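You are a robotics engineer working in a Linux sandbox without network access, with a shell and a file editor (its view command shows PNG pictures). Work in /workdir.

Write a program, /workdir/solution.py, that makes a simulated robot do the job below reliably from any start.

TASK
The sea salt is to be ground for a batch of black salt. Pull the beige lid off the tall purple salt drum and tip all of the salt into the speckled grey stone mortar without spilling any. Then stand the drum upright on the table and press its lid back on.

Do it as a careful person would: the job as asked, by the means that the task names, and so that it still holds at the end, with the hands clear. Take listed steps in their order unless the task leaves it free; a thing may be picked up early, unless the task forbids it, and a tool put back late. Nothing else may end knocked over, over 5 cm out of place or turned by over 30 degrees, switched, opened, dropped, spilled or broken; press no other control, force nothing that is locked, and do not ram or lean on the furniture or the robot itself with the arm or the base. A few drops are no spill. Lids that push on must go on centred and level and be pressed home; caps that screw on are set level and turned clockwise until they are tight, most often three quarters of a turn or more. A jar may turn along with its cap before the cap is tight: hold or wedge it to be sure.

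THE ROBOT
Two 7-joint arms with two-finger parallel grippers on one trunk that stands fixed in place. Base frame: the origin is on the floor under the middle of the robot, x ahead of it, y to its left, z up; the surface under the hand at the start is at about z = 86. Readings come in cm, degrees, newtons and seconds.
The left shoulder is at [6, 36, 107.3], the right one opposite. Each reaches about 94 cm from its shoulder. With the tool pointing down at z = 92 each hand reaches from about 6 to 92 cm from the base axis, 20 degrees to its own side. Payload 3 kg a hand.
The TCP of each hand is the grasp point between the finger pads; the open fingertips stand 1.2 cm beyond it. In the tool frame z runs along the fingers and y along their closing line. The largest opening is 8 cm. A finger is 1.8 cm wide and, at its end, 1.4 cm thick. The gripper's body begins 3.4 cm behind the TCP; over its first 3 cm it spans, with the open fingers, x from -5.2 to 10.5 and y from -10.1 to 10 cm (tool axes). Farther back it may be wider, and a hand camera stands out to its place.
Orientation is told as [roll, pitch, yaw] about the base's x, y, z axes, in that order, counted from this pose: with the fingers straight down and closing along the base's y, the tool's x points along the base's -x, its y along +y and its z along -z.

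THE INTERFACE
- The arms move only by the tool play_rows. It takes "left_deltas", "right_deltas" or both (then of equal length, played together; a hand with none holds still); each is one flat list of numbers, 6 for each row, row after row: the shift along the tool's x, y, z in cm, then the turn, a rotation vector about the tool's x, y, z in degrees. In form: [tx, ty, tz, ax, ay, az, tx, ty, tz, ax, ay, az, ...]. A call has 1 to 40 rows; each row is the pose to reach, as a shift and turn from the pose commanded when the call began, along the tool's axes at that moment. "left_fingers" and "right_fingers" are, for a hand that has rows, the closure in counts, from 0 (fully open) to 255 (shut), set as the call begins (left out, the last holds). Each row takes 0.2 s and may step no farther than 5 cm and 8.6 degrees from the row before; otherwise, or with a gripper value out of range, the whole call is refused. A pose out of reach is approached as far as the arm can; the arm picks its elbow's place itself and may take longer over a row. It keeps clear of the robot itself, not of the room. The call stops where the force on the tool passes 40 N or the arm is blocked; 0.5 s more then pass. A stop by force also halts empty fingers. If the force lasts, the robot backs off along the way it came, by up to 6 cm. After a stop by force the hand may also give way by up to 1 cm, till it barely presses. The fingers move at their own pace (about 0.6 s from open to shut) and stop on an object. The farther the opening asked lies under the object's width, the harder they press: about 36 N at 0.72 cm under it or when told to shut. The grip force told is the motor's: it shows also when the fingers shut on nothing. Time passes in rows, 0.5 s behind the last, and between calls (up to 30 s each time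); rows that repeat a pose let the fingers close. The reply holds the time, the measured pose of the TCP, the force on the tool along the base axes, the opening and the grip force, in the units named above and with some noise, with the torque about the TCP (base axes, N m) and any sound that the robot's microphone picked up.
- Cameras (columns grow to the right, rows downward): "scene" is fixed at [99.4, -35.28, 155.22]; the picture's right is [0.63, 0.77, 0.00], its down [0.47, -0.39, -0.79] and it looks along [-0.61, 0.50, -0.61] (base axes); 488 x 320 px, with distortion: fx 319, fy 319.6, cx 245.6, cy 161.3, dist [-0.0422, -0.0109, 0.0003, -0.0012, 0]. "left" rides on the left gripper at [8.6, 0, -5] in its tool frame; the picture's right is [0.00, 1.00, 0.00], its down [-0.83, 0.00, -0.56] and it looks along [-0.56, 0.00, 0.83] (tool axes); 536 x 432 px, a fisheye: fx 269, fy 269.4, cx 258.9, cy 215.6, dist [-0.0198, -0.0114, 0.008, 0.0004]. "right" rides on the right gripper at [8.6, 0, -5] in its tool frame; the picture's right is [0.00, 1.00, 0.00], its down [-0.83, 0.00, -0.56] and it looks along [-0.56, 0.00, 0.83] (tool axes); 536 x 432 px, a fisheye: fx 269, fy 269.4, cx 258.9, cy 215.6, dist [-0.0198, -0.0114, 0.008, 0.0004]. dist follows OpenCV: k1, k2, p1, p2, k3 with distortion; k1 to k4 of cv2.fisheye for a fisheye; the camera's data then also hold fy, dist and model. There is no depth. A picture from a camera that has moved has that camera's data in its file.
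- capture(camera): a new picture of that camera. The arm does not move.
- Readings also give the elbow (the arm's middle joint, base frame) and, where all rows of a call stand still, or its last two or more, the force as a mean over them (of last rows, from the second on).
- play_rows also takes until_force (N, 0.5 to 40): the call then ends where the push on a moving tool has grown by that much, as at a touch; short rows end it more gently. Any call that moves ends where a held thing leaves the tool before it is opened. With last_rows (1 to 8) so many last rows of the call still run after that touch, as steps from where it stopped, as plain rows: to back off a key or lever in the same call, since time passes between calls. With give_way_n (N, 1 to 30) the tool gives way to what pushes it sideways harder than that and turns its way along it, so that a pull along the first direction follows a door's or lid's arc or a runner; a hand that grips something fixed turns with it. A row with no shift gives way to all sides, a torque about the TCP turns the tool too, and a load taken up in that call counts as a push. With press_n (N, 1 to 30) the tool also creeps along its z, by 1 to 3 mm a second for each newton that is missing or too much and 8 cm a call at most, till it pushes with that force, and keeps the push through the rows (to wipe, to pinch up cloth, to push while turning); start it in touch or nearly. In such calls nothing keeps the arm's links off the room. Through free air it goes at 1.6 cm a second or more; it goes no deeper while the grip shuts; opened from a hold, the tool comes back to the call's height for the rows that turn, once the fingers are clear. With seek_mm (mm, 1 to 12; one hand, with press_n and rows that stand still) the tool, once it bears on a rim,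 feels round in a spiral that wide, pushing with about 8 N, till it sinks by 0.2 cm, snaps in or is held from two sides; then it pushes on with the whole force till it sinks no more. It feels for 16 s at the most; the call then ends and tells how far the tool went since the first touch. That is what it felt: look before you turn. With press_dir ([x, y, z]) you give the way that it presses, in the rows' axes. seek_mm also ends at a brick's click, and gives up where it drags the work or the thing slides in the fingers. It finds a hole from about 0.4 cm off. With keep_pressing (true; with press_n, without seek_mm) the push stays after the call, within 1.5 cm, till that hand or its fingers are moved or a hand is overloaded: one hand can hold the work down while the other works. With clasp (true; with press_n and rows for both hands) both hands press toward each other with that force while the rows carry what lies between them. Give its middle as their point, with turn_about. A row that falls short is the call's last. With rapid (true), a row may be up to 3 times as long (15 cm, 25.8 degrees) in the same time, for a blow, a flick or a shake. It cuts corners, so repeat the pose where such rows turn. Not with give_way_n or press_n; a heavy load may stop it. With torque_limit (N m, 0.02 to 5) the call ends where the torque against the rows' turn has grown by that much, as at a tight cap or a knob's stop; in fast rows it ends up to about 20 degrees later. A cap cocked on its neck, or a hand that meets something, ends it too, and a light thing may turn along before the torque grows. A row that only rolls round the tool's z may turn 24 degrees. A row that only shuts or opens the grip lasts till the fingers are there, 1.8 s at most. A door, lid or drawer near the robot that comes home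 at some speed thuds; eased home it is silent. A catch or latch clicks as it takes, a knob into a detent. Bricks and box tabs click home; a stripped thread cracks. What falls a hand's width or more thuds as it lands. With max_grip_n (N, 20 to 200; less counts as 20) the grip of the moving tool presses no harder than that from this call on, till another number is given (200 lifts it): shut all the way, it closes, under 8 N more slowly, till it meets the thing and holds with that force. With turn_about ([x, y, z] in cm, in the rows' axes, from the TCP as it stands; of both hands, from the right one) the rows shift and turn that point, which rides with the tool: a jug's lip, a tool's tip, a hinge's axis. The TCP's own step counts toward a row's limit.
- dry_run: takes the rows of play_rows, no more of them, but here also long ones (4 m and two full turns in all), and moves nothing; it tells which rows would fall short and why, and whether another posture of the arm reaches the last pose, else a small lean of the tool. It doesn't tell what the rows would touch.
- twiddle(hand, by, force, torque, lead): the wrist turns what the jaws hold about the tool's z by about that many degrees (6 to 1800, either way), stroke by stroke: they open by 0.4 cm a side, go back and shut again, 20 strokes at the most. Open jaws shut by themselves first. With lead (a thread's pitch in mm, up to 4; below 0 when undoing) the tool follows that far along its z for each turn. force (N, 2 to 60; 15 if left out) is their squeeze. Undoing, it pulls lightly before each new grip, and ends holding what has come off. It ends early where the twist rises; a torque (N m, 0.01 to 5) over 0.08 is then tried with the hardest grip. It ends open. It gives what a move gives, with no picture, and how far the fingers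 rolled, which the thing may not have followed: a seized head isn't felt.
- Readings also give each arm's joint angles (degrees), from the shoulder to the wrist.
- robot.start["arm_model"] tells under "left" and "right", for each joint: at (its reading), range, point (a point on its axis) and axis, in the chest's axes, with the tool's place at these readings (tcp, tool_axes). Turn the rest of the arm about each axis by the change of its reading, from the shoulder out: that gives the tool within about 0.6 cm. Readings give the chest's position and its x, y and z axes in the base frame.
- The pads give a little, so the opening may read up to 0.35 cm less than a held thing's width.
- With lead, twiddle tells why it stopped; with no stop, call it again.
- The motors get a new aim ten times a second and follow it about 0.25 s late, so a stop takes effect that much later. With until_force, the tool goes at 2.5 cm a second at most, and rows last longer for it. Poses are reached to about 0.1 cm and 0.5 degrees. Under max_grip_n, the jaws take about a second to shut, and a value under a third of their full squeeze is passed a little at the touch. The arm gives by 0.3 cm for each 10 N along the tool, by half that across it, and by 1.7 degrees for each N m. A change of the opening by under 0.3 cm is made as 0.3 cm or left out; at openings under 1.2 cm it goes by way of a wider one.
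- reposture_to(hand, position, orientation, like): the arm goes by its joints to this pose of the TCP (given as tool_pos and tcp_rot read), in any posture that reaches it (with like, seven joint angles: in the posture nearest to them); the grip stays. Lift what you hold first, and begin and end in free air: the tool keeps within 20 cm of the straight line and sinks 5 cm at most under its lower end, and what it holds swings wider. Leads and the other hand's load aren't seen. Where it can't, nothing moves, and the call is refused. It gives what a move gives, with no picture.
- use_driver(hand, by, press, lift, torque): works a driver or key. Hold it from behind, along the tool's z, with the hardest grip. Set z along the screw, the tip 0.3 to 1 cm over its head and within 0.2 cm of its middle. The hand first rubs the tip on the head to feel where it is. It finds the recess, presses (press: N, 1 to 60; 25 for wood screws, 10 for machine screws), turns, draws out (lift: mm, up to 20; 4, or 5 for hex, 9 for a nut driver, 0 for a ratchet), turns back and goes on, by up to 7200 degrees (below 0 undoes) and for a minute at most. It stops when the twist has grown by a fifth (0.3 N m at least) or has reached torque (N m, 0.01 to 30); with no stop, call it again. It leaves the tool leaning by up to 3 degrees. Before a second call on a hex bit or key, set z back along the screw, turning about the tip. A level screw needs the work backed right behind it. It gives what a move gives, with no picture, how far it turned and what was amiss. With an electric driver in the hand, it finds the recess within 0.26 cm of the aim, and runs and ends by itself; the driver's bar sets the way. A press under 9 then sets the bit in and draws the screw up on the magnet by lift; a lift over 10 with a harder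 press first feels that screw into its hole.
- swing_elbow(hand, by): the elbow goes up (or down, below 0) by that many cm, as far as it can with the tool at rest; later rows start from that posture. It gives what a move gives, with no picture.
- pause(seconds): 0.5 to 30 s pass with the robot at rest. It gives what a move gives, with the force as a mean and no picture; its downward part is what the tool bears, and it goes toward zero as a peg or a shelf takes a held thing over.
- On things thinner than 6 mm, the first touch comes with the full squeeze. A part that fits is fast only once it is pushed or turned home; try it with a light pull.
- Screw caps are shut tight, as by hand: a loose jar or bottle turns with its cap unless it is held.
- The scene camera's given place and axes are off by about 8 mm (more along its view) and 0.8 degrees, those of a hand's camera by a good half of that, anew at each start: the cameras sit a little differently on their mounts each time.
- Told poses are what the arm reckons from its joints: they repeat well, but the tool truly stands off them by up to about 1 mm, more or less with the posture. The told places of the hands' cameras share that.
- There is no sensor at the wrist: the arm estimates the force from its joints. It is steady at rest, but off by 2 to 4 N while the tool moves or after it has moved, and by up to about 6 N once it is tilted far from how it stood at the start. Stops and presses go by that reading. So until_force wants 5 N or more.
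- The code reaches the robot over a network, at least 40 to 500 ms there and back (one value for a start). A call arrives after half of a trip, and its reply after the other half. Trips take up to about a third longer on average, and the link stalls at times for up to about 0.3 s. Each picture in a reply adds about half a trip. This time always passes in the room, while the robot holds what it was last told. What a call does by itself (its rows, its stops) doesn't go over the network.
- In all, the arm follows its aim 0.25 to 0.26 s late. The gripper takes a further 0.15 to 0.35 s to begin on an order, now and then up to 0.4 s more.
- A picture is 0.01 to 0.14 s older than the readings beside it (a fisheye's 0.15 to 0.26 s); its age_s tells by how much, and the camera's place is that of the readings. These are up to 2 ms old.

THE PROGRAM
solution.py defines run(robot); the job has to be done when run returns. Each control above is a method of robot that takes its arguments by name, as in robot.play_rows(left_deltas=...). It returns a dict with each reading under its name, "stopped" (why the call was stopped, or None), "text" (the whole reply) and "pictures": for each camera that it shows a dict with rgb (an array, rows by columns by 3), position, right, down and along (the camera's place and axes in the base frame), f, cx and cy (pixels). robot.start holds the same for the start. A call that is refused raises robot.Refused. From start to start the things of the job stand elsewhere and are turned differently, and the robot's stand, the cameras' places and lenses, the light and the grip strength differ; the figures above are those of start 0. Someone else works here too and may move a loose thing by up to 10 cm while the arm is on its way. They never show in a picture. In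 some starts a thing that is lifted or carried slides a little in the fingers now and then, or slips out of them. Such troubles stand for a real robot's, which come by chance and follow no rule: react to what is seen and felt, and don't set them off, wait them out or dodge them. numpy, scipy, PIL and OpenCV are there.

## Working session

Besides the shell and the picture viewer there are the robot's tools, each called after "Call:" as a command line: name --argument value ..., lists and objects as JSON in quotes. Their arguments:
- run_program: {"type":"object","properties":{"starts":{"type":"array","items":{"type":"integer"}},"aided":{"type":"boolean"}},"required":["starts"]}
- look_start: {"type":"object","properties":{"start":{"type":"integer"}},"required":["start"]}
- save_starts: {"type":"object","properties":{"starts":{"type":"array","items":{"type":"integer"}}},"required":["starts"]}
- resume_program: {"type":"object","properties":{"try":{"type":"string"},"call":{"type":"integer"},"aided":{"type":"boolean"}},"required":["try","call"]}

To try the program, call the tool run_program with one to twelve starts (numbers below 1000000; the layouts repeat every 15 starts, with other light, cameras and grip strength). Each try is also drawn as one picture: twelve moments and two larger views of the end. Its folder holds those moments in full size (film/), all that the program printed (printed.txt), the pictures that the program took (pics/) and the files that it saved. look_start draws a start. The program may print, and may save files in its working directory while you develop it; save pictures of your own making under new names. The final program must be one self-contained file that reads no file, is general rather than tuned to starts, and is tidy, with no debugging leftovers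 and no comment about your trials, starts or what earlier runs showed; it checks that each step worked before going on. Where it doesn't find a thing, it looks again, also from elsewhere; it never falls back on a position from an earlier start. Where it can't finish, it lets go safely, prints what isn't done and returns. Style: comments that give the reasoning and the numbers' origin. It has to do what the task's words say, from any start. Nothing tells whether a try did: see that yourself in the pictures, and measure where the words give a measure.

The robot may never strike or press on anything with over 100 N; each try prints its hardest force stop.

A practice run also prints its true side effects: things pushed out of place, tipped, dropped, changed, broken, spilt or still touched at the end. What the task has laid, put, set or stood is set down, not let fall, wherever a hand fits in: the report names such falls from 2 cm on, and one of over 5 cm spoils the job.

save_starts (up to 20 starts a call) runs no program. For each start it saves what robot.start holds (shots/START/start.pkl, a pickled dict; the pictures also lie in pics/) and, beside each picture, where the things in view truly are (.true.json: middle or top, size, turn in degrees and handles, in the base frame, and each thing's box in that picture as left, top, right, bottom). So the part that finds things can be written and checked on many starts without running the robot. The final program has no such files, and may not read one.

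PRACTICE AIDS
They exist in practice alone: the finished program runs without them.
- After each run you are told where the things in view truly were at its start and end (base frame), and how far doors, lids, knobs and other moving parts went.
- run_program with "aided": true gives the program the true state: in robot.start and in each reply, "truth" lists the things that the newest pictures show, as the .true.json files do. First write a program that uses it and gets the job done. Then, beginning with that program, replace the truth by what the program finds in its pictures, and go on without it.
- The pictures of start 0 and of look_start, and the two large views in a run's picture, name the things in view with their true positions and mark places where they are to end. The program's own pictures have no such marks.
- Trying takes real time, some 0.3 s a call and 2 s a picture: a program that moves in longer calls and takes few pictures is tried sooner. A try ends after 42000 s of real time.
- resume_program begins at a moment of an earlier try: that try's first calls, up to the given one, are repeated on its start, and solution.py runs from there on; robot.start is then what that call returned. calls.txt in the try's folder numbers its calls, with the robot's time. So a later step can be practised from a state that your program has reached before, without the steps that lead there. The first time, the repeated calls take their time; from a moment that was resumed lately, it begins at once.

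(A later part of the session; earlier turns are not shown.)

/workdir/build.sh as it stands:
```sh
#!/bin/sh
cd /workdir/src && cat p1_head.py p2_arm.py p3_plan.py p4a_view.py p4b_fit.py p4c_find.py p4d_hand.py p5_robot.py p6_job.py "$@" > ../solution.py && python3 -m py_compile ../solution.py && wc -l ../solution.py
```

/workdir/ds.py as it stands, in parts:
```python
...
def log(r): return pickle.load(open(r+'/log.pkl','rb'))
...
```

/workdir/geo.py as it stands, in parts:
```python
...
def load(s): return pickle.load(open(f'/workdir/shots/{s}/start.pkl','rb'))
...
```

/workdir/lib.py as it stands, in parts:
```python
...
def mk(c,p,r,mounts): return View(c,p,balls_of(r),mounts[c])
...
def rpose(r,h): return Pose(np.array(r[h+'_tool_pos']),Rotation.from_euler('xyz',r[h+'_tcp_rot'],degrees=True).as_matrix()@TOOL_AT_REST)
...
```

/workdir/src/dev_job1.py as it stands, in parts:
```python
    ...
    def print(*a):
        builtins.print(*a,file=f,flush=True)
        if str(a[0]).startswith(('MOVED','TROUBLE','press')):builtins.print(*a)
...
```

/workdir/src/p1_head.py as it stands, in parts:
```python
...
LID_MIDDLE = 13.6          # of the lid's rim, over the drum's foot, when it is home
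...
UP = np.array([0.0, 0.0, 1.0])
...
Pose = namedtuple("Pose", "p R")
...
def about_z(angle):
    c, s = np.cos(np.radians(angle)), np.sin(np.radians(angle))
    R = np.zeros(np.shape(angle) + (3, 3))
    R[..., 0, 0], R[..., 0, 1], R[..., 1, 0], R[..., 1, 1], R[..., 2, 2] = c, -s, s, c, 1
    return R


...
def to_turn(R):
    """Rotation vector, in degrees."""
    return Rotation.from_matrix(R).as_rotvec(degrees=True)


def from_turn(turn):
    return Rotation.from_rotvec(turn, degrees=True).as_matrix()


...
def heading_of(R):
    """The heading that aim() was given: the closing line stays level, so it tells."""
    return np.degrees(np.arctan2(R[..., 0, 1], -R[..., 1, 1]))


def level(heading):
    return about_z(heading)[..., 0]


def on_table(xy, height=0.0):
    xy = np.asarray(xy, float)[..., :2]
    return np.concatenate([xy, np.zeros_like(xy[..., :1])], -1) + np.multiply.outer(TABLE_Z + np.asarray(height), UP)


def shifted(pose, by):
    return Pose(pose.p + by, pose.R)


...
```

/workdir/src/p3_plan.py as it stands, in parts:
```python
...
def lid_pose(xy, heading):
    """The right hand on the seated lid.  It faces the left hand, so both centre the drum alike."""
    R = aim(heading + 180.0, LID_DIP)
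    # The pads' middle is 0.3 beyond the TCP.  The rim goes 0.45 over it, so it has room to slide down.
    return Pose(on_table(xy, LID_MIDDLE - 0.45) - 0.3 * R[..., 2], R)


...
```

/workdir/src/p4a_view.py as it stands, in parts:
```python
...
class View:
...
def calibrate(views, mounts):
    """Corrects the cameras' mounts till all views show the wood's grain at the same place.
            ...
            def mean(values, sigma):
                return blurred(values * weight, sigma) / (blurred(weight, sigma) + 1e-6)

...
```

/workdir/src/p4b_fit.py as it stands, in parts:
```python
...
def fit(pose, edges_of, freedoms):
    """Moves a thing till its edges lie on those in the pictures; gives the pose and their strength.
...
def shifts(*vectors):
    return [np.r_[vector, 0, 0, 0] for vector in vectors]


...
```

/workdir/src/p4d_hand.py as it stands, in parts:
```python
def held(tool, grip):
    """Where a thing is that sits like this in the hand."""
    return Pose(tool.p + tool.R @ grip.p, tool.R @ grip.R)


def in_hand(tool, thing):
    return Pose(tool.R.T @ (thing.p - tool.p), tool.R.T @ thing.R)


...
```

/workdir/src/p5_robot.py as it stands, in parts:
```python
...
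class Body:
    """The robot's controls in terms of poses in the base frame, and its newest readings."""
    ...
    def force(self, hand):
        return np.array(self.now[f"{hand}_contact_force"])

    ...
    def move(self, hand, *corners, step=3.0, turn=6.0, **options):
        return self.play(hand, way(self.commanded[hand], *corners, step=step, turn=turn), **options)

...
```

```bash
cd /workdir && cat c27.py; cat ds.py | head -40; for s in 64 65 71; do echo == $s; cat runs/022_start$s/printed.txt; grep -n "fetch_drum" runs/022_start$s/detail.txt | cut -c1-260; done
```

```text
from lib import *
ims=[]
for run,ks in(('runs/022_start65',(8,9,10)),('runs/022_start71',(8,9)),('runs/022_start64',(9,))):
    L=log(run);m={'left':np.zeros(6),'right':np.zeros(6)};calibrate([mk(c,p,r,m) for g,r,t in L[:5] for c,p in r['pictures'].items() if c!='scene'],m)
    for k in ks:
        g,r,t=L[k];v=mk('left',r['pictures']['left'],r,m);a=np.array(t['salt drum']['centre']);n=np.array(t['salt drum lid']['centre'])-a;n/=np.linalg.norm(n)
        P=Pose(a-6.8*n,from_turn(np.degrees(np.cross(UP,n))));im=v.rgb.copy()
        for e in (top_edges(v,P,True) if from_above(v,P) else wall_edges(v,P,True,7.0)):
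            for p,s in zip(v.project(e.points),v.sees(e.points)): cv2.circle(im,tuple(p.round().astype(int).tolist()),1,(0,255,0) if s else (255,0,0),-1)
        ims.append(cv2.resize(im,None,fx=.8,fy=.8))
sheet(ims,3)
import pickle,glob,numpy as np
RUNS=sorted(glob.glob('/workdir/runs/00[678]_start*'),key=lambda r:int(r.split('start')[-1]))
def log(r): return pickle.load(open(r+'/log.pkl','rb'))
def num(r): return int(r.split('start')[-1])
def survey(L):
    out=[];th={}
    for tag,r,t in L:
        if tag in('start','survey'):
            th={**t,**th}
            out+=[(c,p,r) for c,p in r['pictures'].items() if c!='scene']
    return out,th
== 64
Trouble: the drum isn't where it was.
The salt is in the mortar, and the drum stands shut.
9:  28.8 do_round/take_drum/fetch_drum plan_fetch 1.2s (0.599 left P[-8.95 -0.    7.61]r[-159.66   -0.    -83.11] -15.000 [  18.75   34.73   -2.95   87.06   -2.13    3.26 -175.74] ([64. 10.] -65.000 P[-8.   -0.    0.25]r[-127.28   -0.   -127.28] [ 37.36   4.26
10:  47.7 #5 do_round/take_drum/fetch_drum/grasp [left] drum [95.1, 9.8, 92.8] 0 lid [95.1, 9.8, 99.6] 0 mortar [81.3, 34.8, 90.5] 0 gaps 8.01 8.01
11:  49.3 #6 do_round/take_drum/fetch_drum/grasp [right] drum [95.1, 9.8, 92.8] 0 lid [95.1, 9.8, 99.6] 0 mortar [81.3, 34.8, 90.5] 0 gaps 8.01 8.01
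12:  49.3 do_round/take_drum/fetch_drum/grasp/find_drum/find_again fit 0.0s (P[94.88  9.77 86.  ]r[0. 0. 0.] 0.621)
13:  49.3 do_round/take_drum/fetch_drum/grasp/find_mortar locate 0.2s ([81.32 34.74] 0.506 0.873)
14:  57.5 #7 do_round/take_drum/fetch_drum/grasp [left] drum [95.1, 9.8, 92.8] 0 lid [95.1, 9.8, 99.6] 0 mortar [81.3, 34.8, 90.5] 0 gaps 8.01 8.01
15:  57.5 do_round/take_drum/fetch_drum/grasp/find_drum/find_again fit 0.0s (P[94.98  9.66 86.  ]r[0. 0. 0.] 0.842)
16:  64.3 #8 do_round/take_drum/fetch_drum/lift_drum/check_grip [left] drum [95.1, 9.7, 95.3] 1 in left [-3.34 -0.09  3.81] lid [95.1, 9.6, 102.1] 1 in left [ 2.23  0.   -0.09] mortar [81.3, 34.8, 90.5] 0 gaps 6.3 8.01
17:  64.3 do_round/take_drum/fetch_drum/lift_drum/check_grip measure_grip 0.1s (P[-8.88  0.    7.61]r[-159.66   -0.    -83.11] 0.795)
18:  80.2 #9 do_round/take_drum/fetch_drum/stand_drum/lower_drum/check_grip [left] drum [63.6, 9.9, 94.4] 10 in left [-4.33 -0.01  3.92] lid [64.7, 10.1, 101.1] 10 in left [1.8  0.02 1.01] mortar [81.3, 34.8, 90.5] 0 gaps 6.27 8.01
19:  80.2 do_round/take_drum/fetch_drum/stand_drum/lower_drum/check_grip measure_grip 0.1s (P[-9.51  0.    8.65]r[-159.66   -0.    -83.11] 0.708)
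20:  84.8 do_round/take_drum/fetch_drum/stand_drum/lower_drum/move/play play_rows stopped in row 10 (left hand): the force on the tool changed by as much as was asked; the   [ 1.7 -0.7  2. ] [0.  1.2 0.6]
21:  86.0 #10 do_round/take_drum/fetch_drum/stand_drum/lower_drum/check_grip [left] drum [63.1, 9.9, 93.2] 10 in left [-4.36 -0.04  3.91] lid [64.3, 10.1, 99.9] 10 in left [ 1.84 -0.01  1.09] mortar [81.3, 34.8, 90.5] 0 gaps 6.27 8.01
22:  86.0 do_round/take_drum/fetch_drum/stand_drum/lower_drum/check_grip measure_grip 0.1s (P[-9.52  0.    8.64]r[-159.66   -0.    -83.11] 0.722)
== 65
Trouble: the drum's place on the table isn't free.
The salt is in the mortar, and the drum stands shut.
9:  28.1 do_round/take_drum/fetch_drum plan_fetch 0.2s (0.885 left P[-7.85 -0.    1.61]r[-135.85   -0.   -118.09] -65.000 [ 15.94  35.11  -9.89  88.16 106.17  61.22  56.97] ([52. -2.] -65.000 P[-8.   -0.    0.25]r[-127.28   -0.   -127.28] [ 75.04 -14.97 -50.38
10:  40.7 #5 do_round/take_drum/fetch_drum/grasp [left] drum [85.7, 4.4, 92.8] 0 lid [85.7, 4.4, 99.6] 0 mortar [60.3, 24.8, 90.5] 0 gaps 8.0 8.0
11:  42.2 #6 do_round/take_drum/fetch_drum/grasp [right] drum [85.7, 4.4, 92.8] 0 lid [85.7, 4.4, 99.6] 0 mortar [60.3, 24.8, 90.5] 0 gaps 8.0 8.0
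12:  42.2 do_round/take_drum/fetch_drum/grasp/find_drum/find_again fit 0.0s (P[85.54  4.59 86.  ]r[0. 0. 0.] 0.623)
13:  42.2 do_round/take_drum/fetch_drum/grasp/find_mortar locate 0.2s ([60.29 25.01] 0.599 0.000)
14:  50.7 #7 do_round/take_drum/fetch_drum/grasp [left] drum [85.7, 4.4, 92.8] 0 lid [85.7, 4.4, 99.6] 0 mortar [60.3, 24.8, 90.5] 0 gaps 8.0 8.0
15:  50.7 do_round/take_drum/fetch_drum/grasp/find_drum/find_again fit 0.0s (P[85.39  4.6  86.  ]r[0. 0. 0.] 0.642)
16:  59.6 #8 do_round/take_drum/fetch_drum/lift_drum/check_grip [left] drum [85.5, 4.3, 104.3] 0 in left [-1.05 -0.    0.99] lid [85.5, 4.3, 111.1] 0 mortar [60.3, 24.8, 90.5] 0 gaps 6.32 8.0
17:  59.6 do_round/take_drum/fetch_drum/lift_drum/check_grip measure_grip 0.3s (P[-9.09  0.    1.43]r[-134.02    0.   -120.16] 0.274)
18:  77.1 #9 do_round/take_drum/fetch_drum/stand_drum/lower_drum/check_grip [left] drum [52.2, -2.3, 104.4] 0 in left [-0.96 -0.03  1.02] lid [52.2, -2.3, 111.1] 0 mortar [60.3, 24.8, 90.5] 0 gaps 6.32 8.0
19:  77.1 do_round/take_drum/fetch_drum/stand_drum/lower_drum/check_grip measure_grip 0.3s (P[-6.6   0.    1.56]r[-136.97   -0.   -116.79] 0.362)
20:  84.8 do_round/take_drum/fetch_drum/stand_drum/lower_drum/move/play play_rows stopped in row 9 (left hand): the force on the tool changed by as much as was asked; the c  [ 2.   1.3 -2.8] [-1.2 -2.   4.4]
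21:  86.0 #10 do_round/take_drum/fetch_drum/stand_drum/lower_drum/check_grip [left] drum [52.1, -2.3, 92.8] 1 in left [-1.06  0.01  0.94] lid [52.2, -2.4, 99.6] 1 mortar [60.3, 24.8, 90.5] 0 gaps 6.32 8.0
22:  86.0 do_round/take_drum/fetch_drum/stand_drum/lower_drum/check_grip measure_grip 0.3s (P[-6.55  0.    1.37]r[136.3   -0.   117.56] 0.296)
23:  87.9 do_round/take_drum/fetch_drum/stand_drum/lower_drum/move/play play_rows stopped in row 3 (left hand): the force on the tool changed by as much as was asked; the c  [ 3.8  0.4 -4.1] [-1.4 -2.   4.1]
24:  89.2 #11 do_round/take_drum/fetch_drum/stand_drum/lower_drum/check_grip [left] drum [52.2, -2.3, 92.8] 1 in left [-1.05 -0.05  1.  ] lid [52.2, -2.4, 99.6] 1 mortar [60.3, 24.8, 90.5] 0 gaps 6.32 8.0
25:  89.2 do_round/take_drum/fetch_drum/stand_drum/lower_drum/check_grip measure_grip 0.3s (P[-5.93  0.    1.44]r[137.29   0.   116.41] 0.289)
26:  91.0 do_round/take_drum/fetch_drum/stand_drum/lower_drum/move/play play_rows stopped in row 2 (left hand): the force on the tool changed by as much as was asked; the c  [ 1.   1.2 -3.6] [-1.3 -1.7  4.1]
27:  92.2 #12 do_round/take_drum/fetch_drum/stand_drum/lower_drum/check_grip [left] drum [52.2, -2.2, 92.8] 1 in left [-1.03 -0.07  0.95] lid [52.2, -2.3, 99.6] 1 mortar [60.3, 24.8, 90.5] 0 gaps 6.32 8.0
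28:  92.2 do_round/take_drum/fetch_drum/stand_drum/lower_drum/check_grip measure_grip 0.3s (P[-5.78  0.    1.36]r[-137.2     0.   -116.52] 0.253)
29:  97.6 #13 do_round/take_drum/fetch_drum/stand_drum/lower_drum/check_grip [left] drum [46.5, 3.3, 103.1] 1 in left [-1.   -0.    0.94] lid [46.5, 3.2, 109.9] 1 mortar [60.3, 24.8, 90.5] 0 gaps 6.32 8.0
30:  97.6 do_round/take_drum/fetch_drum/stand_drum/lower_drum/check_grip measure_grip 0.3s (P[-10.21   0.     2.09]r[-136.98   -0.   -116.77] 0.429)
31: 108.6 #14 do_round/take_drum/fetch_drum/stand_drum/lower_drum/check_grip [left] drum [46.5, 3.3, 94.3] 1 in left [-1.   -0.02  0.94] lid [46.5, 3.2, 101.1] 1 mortar [60.3, 24.8, 90.5] 0 gaps 6.31 8.0
32: 108.6 do_round/take_drum/fetch_drum/stand_drum/lower_drum/check_grip measure_grip 0.1s (P[-10.2    0.     2.32]r[-136.98   -0.   -116.77] 0.246)
33: 111.4 #15 do_round/take_drum/fetch_drum/stand_drum/lower_drum/check_grip [left] drum [46.5, 3.3, 94.3] 1 in left [-1.   -0.02  0.94] lid [46.5, 3.2, 101.1] 1 mortar [60.3, 24.8, 90.5] 0 gaps 6.31 8.0
34: 111.4 do_round/take_drum/fetch_drum/stand_drum/lower_drum/check_grip measure_grip 0.2s (P[-7.69  0.    1.85]r[-136.98   -0.   -116.77] 0.589)
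35: 114.2 do_round/take_drum/fetch_drum/stand_drum/lower_drum/move/play play_rows stopped in row 8 (left hand): the force on the tool changed by as much as was asked; the c  [ 2.8  0.3 -2.8] [-0.8 -1.4  3.6]
36: 115.5 #16 do_round/take_drum/fetch_drum/stand_drum/lower_drum/check_grip [left] drum [46.5, 3.4, 92.8] 0 in left [-1.02  0.    0.98] lid [46.5, 3.3, 99.6] 0 mortar [60.3, 24.8, 90.5] 0 gaps 6.31 8.0
37: 115.5 do_round/take_drum/fetch_drum/stand_drum/lower_drum/check_grip measure_grip 0.3s (P[-6.08  0.    1.37]r[-136.88   -0.   -116.89] 0.260)
46: 147.2 do_round/take_drum/fetch_drum plan_fetch 0.5s (0.960 left P[-8.   -0.    0.25]r[-127.28   -0.   -127.28] -80.000 [-94.3   43.12 108.42 154.59  90.05  41.13  30.51] ([49. -2.] -65.000 P[-8.   -0.    0.25]r[-127.28   -0.   -127.28] [ 70.93 -19.54 -44.5
47: 167.2 #21 do_round/take_drum/fetch_drum/grasp [left] drum [46.5, 3.4, 92.8] 0 lid [46.5, 3.4, 99.6] 0 mortar [60.3, 24.8, 90.5] 0 gaps 8.0 8.0
48: 168.8 #22 do_round/take_drum/fetch_drum/grasp [right] drum [46.5, 3.4, 92.8] 0 lid [46.5, 3.4, 99.6] 0 mortar [60.3, 24.8, 90.5] 0 gaps 8.0 8.0
49: 168.8 do_round/take_drum/fetch_drum/grasp/find_drum/find_again fit 0.0s (P[46.29  3.76 86.  ]r[0. 0. 0.] 0.652)
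50: 168.8 do_round/take_drum/fetch_drum/grasp/find_mortar locate 0.2s ([60.25 25.02] 0.666 0.954)
51: 177.3 #23 do_round/take_drum/fetch_drum/grasp [left] drum [46.5, 3.4, 92.8] 0 lid [46.5, 3.4, 99.6] 0 mortar [60.3, 24.8, 90.5] 0 gaps 8.0 8.0
52: 177.3 do_round/take_drum/fetch_drum/grasp/find_drum/find_again fit 0.0s (P[46.25  3.71 86.  ]r[0. 0. 0.] 0.655)
53: 184.2 #24 do_round/take_drum/fetch_drum/lift_drum/check_grip [left] drum [46.4, 3.4, 95.3] 0 in left [-1.12 -0.02  0.58] lid [46.4, 3.4, 102.0] 0 mortar [60.3, 24.8, 90.5] 0 gaps 6.37 8.0
54: 184.2 do_round/take_drum/fetch_drum/lift_drum/check_grip measure_grip 0.3s (P[-8.19  0.    0.1 ]r[-126.22   -0.   -128.33] 0.551)
55: 190.5 #25 do_round/take_drum/fetch_drum/stand_drum/lower_drum/check_grip [left] drum [49.1, -2.3, 95.5] 1 in left [-1.16  0.01  0.52] lid [49.1, -2.2, 102.3] 1 mortar [60.3, 24.8, 90.5] 0 gaps 6.37 8.0
56: 190.5 do_round/take_drum/fetch_drum/stand_drum/lower_drum/check_grip measure_grip 0.3s (P[-8.19  0.    0.03]r[-125.91   -0.   -128.64] 0.557)
57: 195.2 do_round/take_drum/fetch_drum/stand_drum/lower_drum/move/play play_rows stopped in row 11 (left hand): the force on the tool changed by as much as was asked; the   [ 1.2  0.4 -3.8] [-1.6 -3.1  3.8]
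58: 196.5 #26 do_round/take_drum/fetch_drum/stand_drum/lower_drum/check_grip [left] drum [49.1, -2.4, 92.8] 0 in left [-1.2   0.03  0.55] lid [49.1, -2.4, 99.6] 0 mortar [60.3, 24.8, 90.5] 0 gaps 6.37 8.0
59: 196.5 do_round/take_drum/fetch_drum/stand_drum/lower_drum/check_grip measure_grip 0.3s (P[-8.21  0.   -0.05]r[-124.94   -0.   -129.58] 0.543)
== 71
Trouble: reposture_to was refused: it found no way there; nothing moved.
The salt is in the mortar, and the drum stands shut.
9:  25.5 do_round/take_drum/fetch_drum plan_fetch 0.2s (0.965 left P[-9.3  -0.    0.25]r[-127.28   -0.   -127.28] 15.000 [  71.28   42.07  -61.48  100.25 -115.04   28.64  -21.16] ([49. -2.] -65.000 P[-8.   -0.    0.25]r[-127.28   -0.   -127.28] [ 70.93 -19.54 
10:  40.5 #5 do_round/take_drum/fetch_drum/grasp [left] drum [86.9, 17.1, 92.8] 0 lid [86.9, 17.1, 99.6] 0 mortar [59.2, 23.5, 90.5] 0 gaps 7.99 7.99
11:  41.8 #6 do_round/take_drum/fetch_drum/grasp [right] drum [86.9, 17.1, 92.8] 0 lid [86.9, 17.1, 99.6] 0 mortar [59.2, 23.5, 90.5] 0 gaps 7.99 7.99
12:  41.8 do_round/take_drum/fetch_drum/grasp/find_drum/find_again fit 0.0s (P[86.73 16.84 86.  ]r[0. 0. 0.] 0.661)
13:  41.8 do_round/take_drum/fetch_drum/grasp/find_mortar locate 0.2s ([59.21 23.19] 0.178 0.000)
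14:  49.6 #7 do_round/take_drum/fetch_drum/grasp [left] drum [86.9, 17.1, 92.8] 0 lid [86.9, 17.1, 99.6] 0 mortar [59.2, 23.5, 90.5] 0 gaps 7.99 7.99
15:  49.6 do_round/take_drum/fetch_drum/grasp/find_drum/find_again fit 0.0s (P[86.76 16.83 86.  ]r[0. 0. 0.] 0.720)
16:  56.2 #8 do_round/take_drum/fetch_drum/lift_drum/check_grip [left] drum [86.9, 16.9, 95.3] 0 in left [-2.45 -0.02  0.45] lid [86.9, 16.9, 102.0] 0 mortar [59.2, 23.5, 90.5] 0 gaps 6.29 7.99
17:  56.2 do_round/take_drum/fetch_drum/lift_drum/check_grip measure_grip 0.3s (P[-7.82  0.    0.62]r[-129.38   -0.   -125.14] 0.215)
18:  76.2 #9 do_round/take_drum/fetch_drum/stand_drum/lower_drum/check_grip [left] drum [49.1, -1.8, 95.3] 0 in left [-2.45  0.06  0.49] lid [49.1, -1.7, 102.0] 0 mortar [59.2, 23.5, 90.5] 0 gaps 6.29 7.99
19:  76.2 do_round/take_drum/fetch_drum/stand_drum/lower_drum/check_grip measure_grip 0.3s (P[-15.12  -0.     4.31]r[-145.34   -0.   -106.19] 0.098)
20:  80.4 do_round/take_drum/fetch_drum/stand_drum/lower_drum/move/play play_rows stopped in row 11 (left hand): the force on the tool changed by as much as was asked; the   [1.  3.8 2.5] [1.6 2.3 1.4]
21:  81.5 #10 do_round/take_drum/fetch_drum/stand_drum/lower_drum/check_grip [left] drum [49.1, -1.8, 92.8] 0 in left [-2.47  0.04  0.47] lid [49.1, -1.7, 99.6] 0 mortar [59.2, 23.5, 90.5] 0 gaps 6.29 7.99
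22:  81.5 do_round/take_drum/fetch_drum/stand_drum/lower_drum/check_grip measure_grip 0.3s (P[-15.09  -0.     4.37]r[-145.69   -0.   -105.71] 0.077)
```

```bash
cd /workdir && python3 c27.py
```

```text
(no output)
```

View /workdir/v.png

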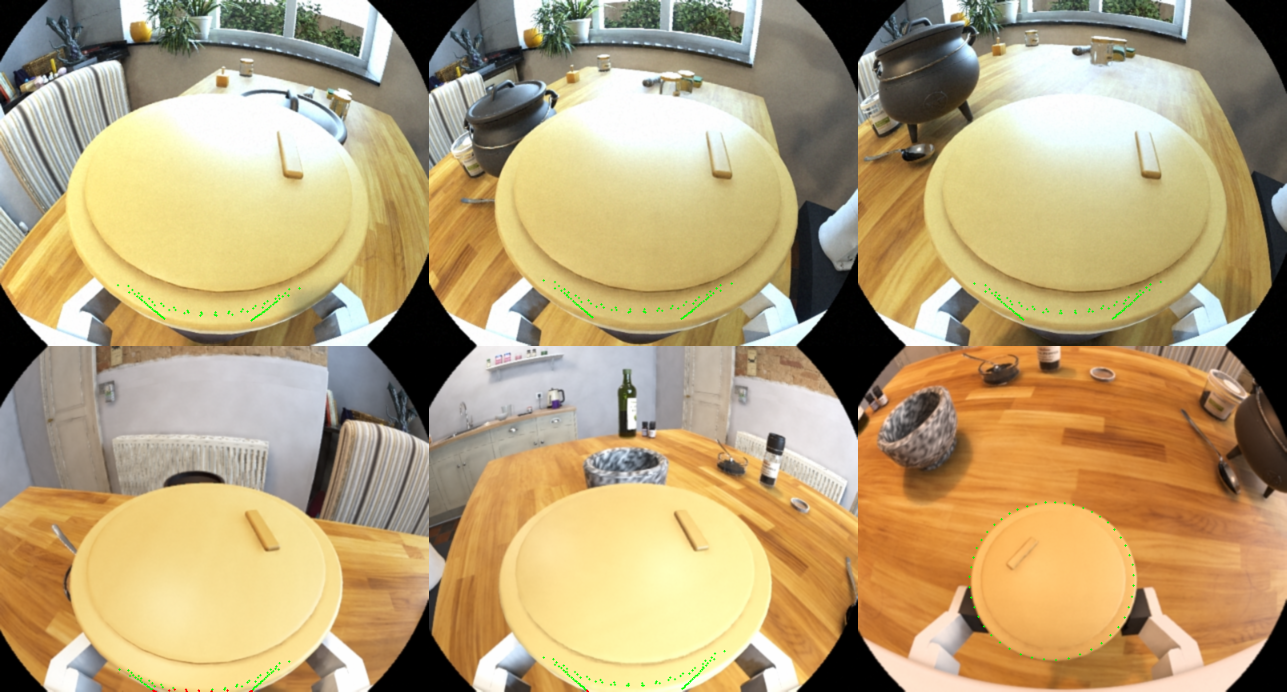

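```bash
cd /workdir && cat > c29.py <<'E'
from lib import *
import glob
for run in sorted(glob.glob('runs/02[0-2]_start*')+glob.glob('runs/01[5689]_start*')):
    try: L=log(run)
    except Exception: continue
    if not any('fetch_drum' in g and 'check_grip' in g for g,r,t in L): continue
    m={'left':np.zeros(6),'right':np.zeros(6)};calibrate([mk(c,p,r,m) for g,r,t in L[:5] for c,p in r['pictures'].items() if c!='scene'],m)
    out=[]
    for g,r,t in L:
        if 'fetch_drum' in g and 'check_grip' in g and 'salt drum' in t and 'salt drum lid' in t:
            h=list(r['pictures'])[0];v=mk(h,r['pictures'][h],r,m);T=rpose(r,h);x,y,z=T.R.T
            a=np.array(t['salt drum']['centre']);n=np.array(t['salt drum lid']['centre'])-a
            if abs(np.linalg.norm(n)-6.8)>.3: continue
            n/=np.linalg.norm(n);lid=np.array(t['salt drum lid']['centre'])
            P=Pose(lid-13.6*UP+.3*x+.3*z,np.eye(3))
            d,c=max((fit(shifted(P,s*UP),partial(top_edges,v,lid_on=True),shifts(x,.3*y,z)) for s in (1,0,-1,-2,-3)),key=lambda f:f[1])
            out.append('%s %.2f'%(np.round(about_z(heading_of(T.R)).T@(d.p+13.6*UP-lid),1),c))
            dip=np.degrees(np.arcsin(-z[2]))
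    if out: print(run[5:],h,'dip %d'%dip,' '.join(out[:4]))
E
python3 c29.py
```

```text
018_start1 left dip 0 [-0.  -0.2  0. ] 0.70 [ 0.  -0.2 -0. ] 0.67 [ 0.  -0.1 -0. ] 0.68
018_start14 left dip 0 [ 1.  -0.2  1.9] 0.75 [1.4 0.5 1.9] 0.71 [-0.3 -0.   2. ] 0.53
018_start3 left dip 0 [ 0.  -0.1  0. ] 0.66 [ 0.1 -0.1  0. ] 0.58 [ 0.1 -0.1 -0. ] 0.65
018_start4 left dip 34 [-0.1 -0.1 -0.1] 0.84 [-0.1 -0.1  0.1] 0.71 [-0.1 -0.1  0. ] 0.71
018_start7 left dip 50 [-0.2 -0.   0.1] 0.87 [-0.2 -0.1  0.1] 0.79 [-0.2 -0.1  0.1] 0.78
020_start1 left dip 0 [ 0.  -0.1 -0. ] 0.69 [-0.  -0.2  0.1] 0.67 [ 0.  -0.1  0. ] 0.68
020_start14 left dip 0 [ 0.8 -0.2  1.8] 0.72 [1.3 0.5 1.8] 0.71 [-0.3 -0.2  2. ] 0.55
020_start4 left dip 34 [-0.  -0.1 -0. ] 0.84 [-0.1 -0.1 -0. ] 0.71 [-0.1 -0.1  0. ] 0.69
020_start49 left dip 34 [-0.1 -0.1  0.2] 0.85 [-0.2 -0.2  0.1] 0.75 [-0.1 -0.2  0. ] 0.74
020_start7 left dip 49 [-0.1 -0.1  0.1] 0.79 [-0.2  0.   0.1] 0.77 [-0.2 -0.   0.1] 0.73
021_start0 left dip 0 [-0.  -0.2  0. ] 0.54 [-0.  -0.2  0. ] 0.51 [-0.  -0.1 -0. ] 0.66
021_start10 left dip 0 [ 0.2 -0.   0.1] 0.60 [-0.8 -0.4  1.6] 0.55 [ 0.2 -0.1  0.1] 0.53
021_start12 left dip 0 [-0.  -0.1  0. ] 0.67 [-0.  -0.1  0. ] 0.61 [ 0.  -0.1  0. ] 0.58
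021_start13 left dip 59 [-0.  -0.1 -0. ] 0.80 [-0.1 -0.1 -0. ] 0.80 [-0.1 -0.  -0.1] 0.81
021_start16 left dip 0 [-0.1 -0.1 -0. ] 0.61 [ 0.5 -0.1 -0.1] 0.67 [-0.1 -0.  -0. ] 0.65
021_start2 left dip 0 [0.3 0.2 1.9] 0.71 [ 0.1 -0.3  0.1] 0.54 [-0.7 -0.   2.1] 0.55
021_start5 left dip 8 [-0.1  0.5  2.5] 0.66 [-0.1 -0.2  0. ] 0.58 [-0.  -0.1 -0.1] 0.57
021_start6 left dip 0 [ 0.2 -0.2  0. ] 0.66 [ 0.1 -0.1  0. ] 0.66 [ 0.1 -0.1 -0.1] 0.68
022_start60 left dip 0 [-0.2 -0.2  0. ] 0.59 [-0.2 -0.2  0. ] 0.61 [-0.1 -0.2  0. ] 0.66
022_start61 left dip 0 [0.6 0.3 2.3] 0.64 [0.7 0.7 2.2] 0.70 [ 0.1 -0.2  0. ] 0.68
022_start62 left dip 0 [ 0.  -0.1  0. ] 0.62 [-1.   0.2  2.6] 0.69 [-0.  -0.1  0. ] 0.58
022_start63 left dip 0 [ 0.1 -0.2  0.1] 0.70 [ 0.6 -0.1 -0.1] 0.58 [ 0.  -0.1  0. ] 0.64
022_start64 left dip 34 [-0.1 -0.1  0.1] 0.79 [-0.2 -0.1 -0. ] 0.70 [-0.3 -0.1 -0. ] 0.72
022_start65 left dip 0 [-0.2 -0.2  0.1] 0.60 [-0.3 -0.2  0.1] 0.65 [-0.3 -0.2  0.1] 0.58 [-0.3 -0.2  0.1] 0.57
022_start66 left dip 0 [-0.1 -0.1  0.1] 0.69 [-0.1 -0.1  0.1] 0.65 [-0.1 -0.1  0. ] 0.70
022_start67 left dip 49 [-0.1 -0.1  0.2] 0.71 [-0.1 -0.1  0.1] 0.70 [-0.1 -0.   0.1] 0.66
022_start68 left dip -1 [-0.1 -0.  -0.1] 0.58 [-0.1  0.  -0. ] 0.58 [ 0.  -0.  -0.1] 0.60
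022_start70 left dip 0 [-0.1 -0.9  2.5] 0.64 [0.4 0.9 2.3] 0.59 [ 0.8 -0.2 -0.3] 0.42
022_start71 left dip 0 [-0.  -0.2  0. ] 0.76 [-0.2 -0.1  0. ] 0.70 [-0.2 -0.2 -0. ] 0.70
```

```bash
cd /workdir && for r in runs/0{15,16,18,19,20,21,22}_*; do [ -f $r/detail.txt ] && awk -v r=$r '/press_lid \[right\]/{match($0,/lid \[[^]]*\] [0-9]+ in right \[[^]]*\]/); s=substr($0,RSTART,RLENGTH); sub(/lid \[[^]]*\] /,"",s); out=out" | "s} /snap/{out=out" SNAP"} END{print substr(r,6), out}' $r/detail.txt; done | grep -v "| [01] in right [^|]*SNAP$" ; grep -n "press_lid" runs/022_start62/detail.txt | cut -c1-250; cat c26.py
```

```text
018_start1 
018_start14 
018_start3  | 4 in right [-0.06  0.02  0.14] SNAP
018_start4 
018_start7 
018_start9 
020_start7 
022_start62  | 7 in right [ 0.41 -0.02 -0.36] | 6 in right [ 0.43  0.02 -0.31] | 8 in right [ 0.23  0.07 -0.21] SNAP
52: 201.3 #22 do_round/shut_drum/press_lid [right] drum [55.8, -2.5, 92.8] 0 lid [55.9, -2.6, 101.8] 7 in right [ 0.41 -0.02 -0.36] mortar [71.7, 19.6, 90.5] 0 gaps 6.36 6.89
53: 201.3 do_round/shut_drum/press_lid measure_lid 0.3s (P[ 0.33  0.02 -0.32]r[ 96.62 115.14  30.46] 0.631)
57: 230.0 #24 do_round/shut_drum/press_lid [right] drum [55.9, -2.5, 92.8] 0 lid [55.8, -2.5, 101.5] 6 in right [ 0.43  0.02 -0.31] mortar [71.7, 19.6, 90.5] 0 gaps 6.36 6.89
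58: 230.0 do_round/shut_drum/press_lid measure_lid 0.3s (P[ 0.35  0.05 -0.32]r[ 96.62 115.14  30.46] 0.648)
62: 257.8 #26 do_round/shut_drum/press_lid [right] drum [55.9, -2.5, 92.8] 0 lid [55.9, -2.7, 101.3] 8 in right [ 0.23  0.07 -0.21] mortar [71.7, 19.6, 90.5] 0 gaps 6.36 6.86
63: 257.8 do_round/shut_drum/press_lid measure_lid 0.3s (P[ 0.26  0.1  -0.31]r[ 96.34 119.24  37.69] 0.665)
64: 273.7 do_round/shut_drum/press_lid/move/play play_rows None heard: snap [2.6 2.7 0.2] [-2.9  1.5 22.2]
from lib import *
for run in sys.argv[1:]:
    L=log(run);print(run)
    for g,r,t in L[1:]:
        if 5<r['right_finger_gap']<7.5 and 'salt drum lid' in t:
            T=rpose(r,'right');p=T.R.T@(t['salt drum lid']['centre']-T.p)
            if np.linalg.norm(p)<3: print(f"  {r['t']:.0f} {g.split('/')[-1][:9]} tilt {t['salt drum lid']['tilt']} dip {np.degrees(np.arcsin(-T.R[2,2])):.0f} {p} gap {r['right_finger_gap']} F {r['right_grasp_force']}")
```

```bash
cd /workdir && tail -32 runs/022_start61/calls.txt | cut -c1-150; grep -n "press_lid" runs/022_start61/detail.txt | cut -c1-250; cat src/dev_t.py src/dev_e5.py
```

```text
92 163.8 s play_rows
93 168.1 s play_rows
94 169.2 s pause
95 169.3 s capture
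96 170.1 s play_rows
97 171.2 s pause
98 171.3 s capture
99 173.2 s play_rows
100 174.2 s pause
101 174.3 s capture
102 175.9 s play_rows
103 176.9 s play_rows
104 177.7 s play_rows
105 178.4 s play_rows
106 179.2 s play_rows
107 180.0 s play_rows
108 180.8 s play_rows
109 181.6 s play_rows
110 182.4 s play_rows
111 183.1 s play_rows
112 183.9 s play_rows
113 184.7 s play_rows
114 185.5 s play_rows
115 186.9 s play_rows
116 189.0 s play_rows
117 191.8 s play_rows
118 194.0 s play_rows
119 196.0 s play_rows
120 197.1 s pause
121 197.1 s capture
122 198.3 s pause
123 198.4 s capture
52: 174.2 #22 do_round/shut_drum/press_lid [right] drum [60.9, 25.0, 92.8] 0 lid [61.0, 25.1, 101.3] 1 in right [ 0.15 -0.03 -0.01] mortar [60.3, -0.4, 90.5] 0 gaps 6.27 6.89
53: 174.2 do_round/shut_drum/press_lid measure_lid 0.3s (P[ 0.23  0.1  -0.05]r[ 79.79 125.24  25.16] 0.814)
54: 185.5 do_round/shut_drum/press_lid/move/play play_rows None heard: snap [ 0.5 -2.7  1.7] [-3.1 -3.  14.6]

def run(robot):
    np.set_printoptions(precision=2, suppress=True)
    b = Body(robot)
    def show(tag):
        t = {x['name']: x for x in robot.capture(camera='left').get('truth', [])}
        d = t.get('salt drum', {}); l = t.get('salt drum lid', {})
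        print(tag, d.get('centre'), d.get('tilt'), b.pose('left').R.T @ (np.array(l.get('centre')) - b.pose('left').p), b.force('left'), b.now['left_finger_gap'])
    c = grasp_corners(b.commanded['left'])
    b.set_fingers('left', OPEN); show('open')
    for p in way(*c[::-1], step=1.0)[:8]:
        b.move('left', p); show('step')
import pickle
SURVEY={"left":[Pose(np.array([64.,24,124]),aim(-65,55))],"right":[Pose(np.array([62.,-10,126]),aim(90,55)),Pose(np.array([48.,-26,126]),aim(55,30))]}
def run(robot):
    b=Body(robot);log=[('start',dict(robot.start),{})];cl=np.full((len(MAP_X),len(MAP_Y),len(MAP_Z)),50.)
    def look(cam,tag):
        r=robot.capture(camera=cam);log.append((tag,{**b.now,'pictures':r['pictures']},{}));return r['pictures'][cam]
    b.move('left',Pose(np.array([55.,35,128]),TOOL_AT_REST))
    for h in('right','left'):
        for p in SURVEY[h]:
            b.swing_to(h,p,Room(cl,[],arm_balls(other(h),b.joints(other(h)))));a=look(h,'survey');b.pause(1);c=look(h,'calm')
            g=[cv2.cvtColor(x['rgb'],cv2.COLOR_RGB2GRAY)[60:260,140:400].astype(np.float32) for x in(a,c)]
            print(a['age_s'],np.round(np.subtract(a['position'],c['position']),2),np.round(np.subtract(a['along'],c['along']),4),np.round(cv2.phaseCorrelate(*g)[0],2))
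    pickle.dump(log,open('log.pkl','wb'))
```

```bash
cd /workdir && cat > src/dev_t.py <<'E'

def run(robot):
    np.set_printoptions(precision=2, suppress=True)
    b = Body(robot)
    def show(tag):
        t = {x['name']: x for x in robot.capture(camera='right').get('truth', [])}
        d = t.get('salt drum', {}); l = t.get('salt drum lid', {})
        print(tag, d.get('centre'), d.get('tilt'), l.get('centre'), l.get('tilt'), b.force('right'), b.now['right_ft_torque'], b.heard)
    T = b.commanded['right']; g = np.array([0.23, 0.1, -0.05]); c = T.p + T.R @ g - UP
    def seat(h, tilt):
        R = from_turn(tilt * level(heading_of(T.R))) @ T.R
        return Pose(c + h * UP - R @ g, R)
    for tilt in (8, 6, 5, 4, 3):
        b.move('right', seat(1.3, tilt), step=0.3); show(f'tilt {tilt}'); f0 = b.force('right')[2]
        for h in np.arange(0.6, -2.0, -0.15):
            b.move('right', seat(h, tilt), step=0.3)
            if 'snap' in b.heard or b.force('right')[2] - f0 > 28: break
        show(f' pressed {h:.2f}')
        if 'snap' in b.heard: break
        b.move('right', seat(1.3, tilt), step=0.3)
E
./build.sh dev_t.py
```

```text
1653 ../solution.py
```

Call:
resume_program --try "runs/022_start61" --call 102 --aided true

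```text
start 61: the program ran to its end; ended at 208 s after 40 calls; force stops 0; side effects: salt drum is still touched; salt drum/cap is still touched; picture: runs/023_start61/film.png
truly, at the start (base frame, cm): salt drum middle [69.3, 22.1, 92.8], turned 171.0 degrees; mortar middle [60.3, -0.4, 90.5], turned 174.0 degrees; oak table top [71.2, -8.6, 86.0], turned -89.0 degrees; salt drum lid middle [69.3, 22.1, 99.6], turned 171.0 degrees; cauldron handle middle [75.5, -18.8, 99.3], turned to -0.0 degrees (shut 0.0, open 207.0); cauldron lid middle [79.6, -22.5, 104.0], turned -78.0 degrees; iron cauldron middle [79.6, -22.5, 94.3], turned -132.0 degrees
truly, at the end (base frame, cm): salt drum middle [61.1, 25.1, 92.9], turned 167.0 degrees; mortar middle [60.3, -0.4, 90.5], turned 174.0 degrees; salt drum lid middle [61.2, 25.2, 99.7], turned 167.0 degrees; glass ramekin middle [92.7, 30.2, 87.9], turned -90.0 degrees; teaspoon middle [93.9, 33.8, 89.7], turned -106.0 degrees; grinder head middle [96.5, 20.4, 97.6], turned to 0.0 degrees (shut 0.0, open 360.0); pepper grinder middle [96.5, 20.4, 91.0], turned -102.0 degrees; grinder cap middle [95.3, 9.0, 86.5], turned -90.0 degrees; tablespoon middle [80.3, -11.3, 86.9], turned -158.0 degrees
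truly, parts that move: cauldron handle turns from 0 (shut) to 207 (open) degrees: -0 at the start, -0 to -0 on the way, -0 at the end; grinder head turns from 0 (shut) to 360 (open) degrees: 0 at the start, 0 to 0 on the way, 0 at the end
tilt 8 [60.9, 25.0, 92.8] 0 [61.0, 25.1, 100.8] 7 [-0.6 -0.2 -1.1] [0.03, -0.01, 0.08] 
 pressed -1.80 [61.0, 25.1, 92.9] 1 [61.3, 25.2, 99.8] 4 [-11.1  -4.8  28.1] [0.2, -1.02, -0.13] 
tilt 6 [60.9, 25.0, 92.8] 0 [61.0, 25.0, 100.8] 4 [-1.4 -0.4 -1.7] [0.2, -0.02, -0.09] 
 pressed -1.65 [61.0, 25.1, 92.9] 1 [61.2, 25.2, 99.7] 2 [-8.9 -2.5 26.4] [-0.01, -0.69, 0.14] heard: snap
```

```bash
cd /workdir && cat > c30.py <<'E'
from lib import *
import glob
g0=in_hand(lid_pose(np.zeros(2),180),Pose(on_table((0,0),LID_MIDDLE),np.eye(3)))
D=[]
for run in sorted(glob.glob('runs/02[0-2]_start*')+glob.glob('runs/01[5689]_start*')):
    try: L=log(run)
    except Exception: continue
    if not any(g.endswith('press_lid') for g,r,t in L): continue
    m={'left':np.zeros(6),'right':np.zeros(6)};calibrate([mk(c,p,r,m) for g,r,t in L[:5] for c,p in r['pictures'].items() if c!='scene'],m)
    for g,r,t in L:
        if g.endswith('press_lid') and 'salt drum lid' in t: D.append((run,r,t,m))
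pickle.dump(D,open('lids.pkl','wb'));print(len(D))
E
python3 c30.py; cat > c31.py <<'E'
from lib import *
g0=in_hand(lid_pose(np.zeros(2),180),Pose(on_table((0,0),LID_MIDDLE),np.eye(3)))
R=[]
for run,r,t,m in pickle.load(open('lids.pkl','rb')):
    T=rpose(r,'right');v=mk('right',r['pictures']['right'],r,m);H=about_z(heading_of(T.R));b=Pose(held(T,g0).p,np.eye(3));c=np.array(t['salt drum lid']['centre'])
    F=shifts(*np.diag([0.6, 0.6, 1.0])) + [np.r_[0, 0, 0, 10*H[:,0]], np.r_[0, 0, 0, 10*H[:,1]]]
    p5,cl=fit(b,partial(lid_edges,v),F);p4,c4=fit(b,partial(lid_edges,v),F[:4]);p3,c3=fit(b,partial(lid_edges,v),F[:3])
    row=np.r_[t['salt drum lid']['tilt'],(H.T@to_turn(p5.R))[:2],cl,(H.T@to_turn(p4.R))[0],c4,H.T@(p4.p-c),c3,H.T@(p3.p-c)];R.append(row)
    if row[0]>1 or abs(row[4])>1.5: print(run[5:],row)
R=np.array(R);k=R[:,0]<=1;print(k.sum(),'\n',R[k].mean(0),'\n',R[k].std(0),'\n',np.abs(R[k]).max(0))
E
python3 c31.py
```

```text
28
018_start3 [ 4.    3.36  1.94  0.71  3.45  0.71 -0.09 -0.06  0.11  0.68 -0.05  0.06  0.15]
020_start1 [ 0.    1.11  4.79  0.67  3.08  0.66  0.01  0.01  0.15  0.61 -0.09  0.1   0.07]
020_start9 [ 0.    0.7   3.46  0.59  1.87  0.6  -0.12 -0.02  0.21  0.59 -0.13  0.01  0.2 ]
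021_start12 [0.   1.65 0.07 0.79 1.65 0.79 0.21 0.04 0.05 0.8  0.18 0.09 0.01]
021_start2 [ 0.    1.45  1.69  0.73  1.8   0.72 -0.11  0.04  0.28  0.72 -0.13  0.05  0.22]
022_start62 [ 7.    3.96 -0.54  0.62  3.78  0.63 -0.04 -0.1  -0.03  0.63 -0.04 -0.04 -0.08]
022_start62 [ 6.    3.84  0.47  0.63  4.13  0.63 -0.09 -0.08  0.02  0.64 -0.08 -0.03 -0.07]
022_start62 [ 8.    5.98 -0.44  0.66  6.28  0.66 -0.04 -0.03  0.07  0.63 -0.02  0.04 -0.05]
022_start63 [ 0.   -2.07  0.88  0.67 -1.86  0.68 -0.03  0.06  0.1   0.67 -0.03  0.05  0.12]
022_start65 [ 0.   -0.25  1.66  0.66  4.39  0.65  0.07 -0.02  0.24  0.65  0.01  0.14  0.16]
022_start71 [ 0.    0.7   0.75  0.71 -3.15  0.69 -0.04  0.04  0.02  0.72 -0.09 -0.03 -0.  ]
24 
 [ 0.17  0.46  1.75  0.68  0.48  0.67 -0.01 -0.03  0.08  0.67 -0.02 -0.02  0.07] 
 [0.37 0.96 1.23 0.08 1.59 0.08 0.09 0.09 0.09 0.08 0.09 0.1  0.08] 
 [1.   2.18 4.79 0.83 4.39 0.83 0.21 0.24 0.28 0.84 0.19 0.25 0.22]
```

```bash
cd /workdir && sed -i 's/R = from_turn(tilt \* level(heading_of(T.R))) @ T.R/R = from_turn(tilt * level(heading_of(T.R) + 90)) @ T.R/; s/for tilt in (8, 6, 5, 4, 3):/for tilt in (-12, -8, -5, -3):/' src/dev_t.py && ./build.sh dev_t.py
```

```text
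1653 ../solution.py
```

Call:
resume_program --try "runs/022_start61" --call 102 --aided true

```text
start 61: the program ran to its end; ended at 187 s after 15 calls; force stops 0; side effects: salt drum is still touched; salt drum/cap is still touched; picture: runs/024_start61/film.png
truly, at the start (base frame, cm): salt drum middle [69.3, 22.1, 92.8], turned 171.0 degrees; mortar middle [60.3, -0.4, 90.5], turned 174.0 degrees; oak table top [71.2, -8.6, 86.0], turned -89.0 degrees; salt drum lid middle [69.3, 22.1, 99.6], turned 171.0 degrees; cauldron handle middle [75.5, -18.8, 99.3], turned to -0.0 degrees (shut 0.0, open 207.0); cauldron lid middle [79.6, -22.5, 104.0], turned -78.0 degrees; iron cauldron middle [79.6, -22.5, 94.3], turned -132.0 degrees
truly, at the end (base frame, cm): salt drum middle [60.9, 25.1, 92.8], turned 167.0 degrees; mortar middle [60.3, -0.4, 90.5], turned 174.0 degrees; salt drum lid middle [60.9, 25.1, 99.6], turned 167.0 degrees; glass ramekin middle [92.7, 30.2, 87.9], turned -90.0 degrees; teaspoon middle [93.9, 33.8, 89.7], turned -106.0 degrees; grinder head middle [96.5, 20.4, 97.6], turned to 0.0 degrees (shut 0.0, open 360.0); pepper grinder middle [96.5, 20.4, 91.0], turned -102.0 degrees; grinder cap middle [95.3, 9.0, 86.5], turned -90.0 degrees; tablespoon middle [80.3, -11.3, 86.9], turned -158.0 degrees
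truly, parts that move: cauldron handle turns from 0 (shut) to 207 (open) degrees: -0 at the start, -0 to -0 on the way, -0 at the end; grinder head turns from 0 (shut) to 360 (open) degrees: 0 at the start, 0 to 0 on the way, 0 at the end
tilt -12 [60.9, 25.0, 92.8] 0 [60.9, 25.1, 100.9] 13 [-0.8 -0.2 -2.1] [0.03, -0.06, -0.14] 
 pressed -1.05 [60.9, 25.1, 92.8] 0 [60.9, 25.1, 99.6] 1 [-4.6 -3.7 14.3] [0.53, -0.39, -0.03] heard: snap
```

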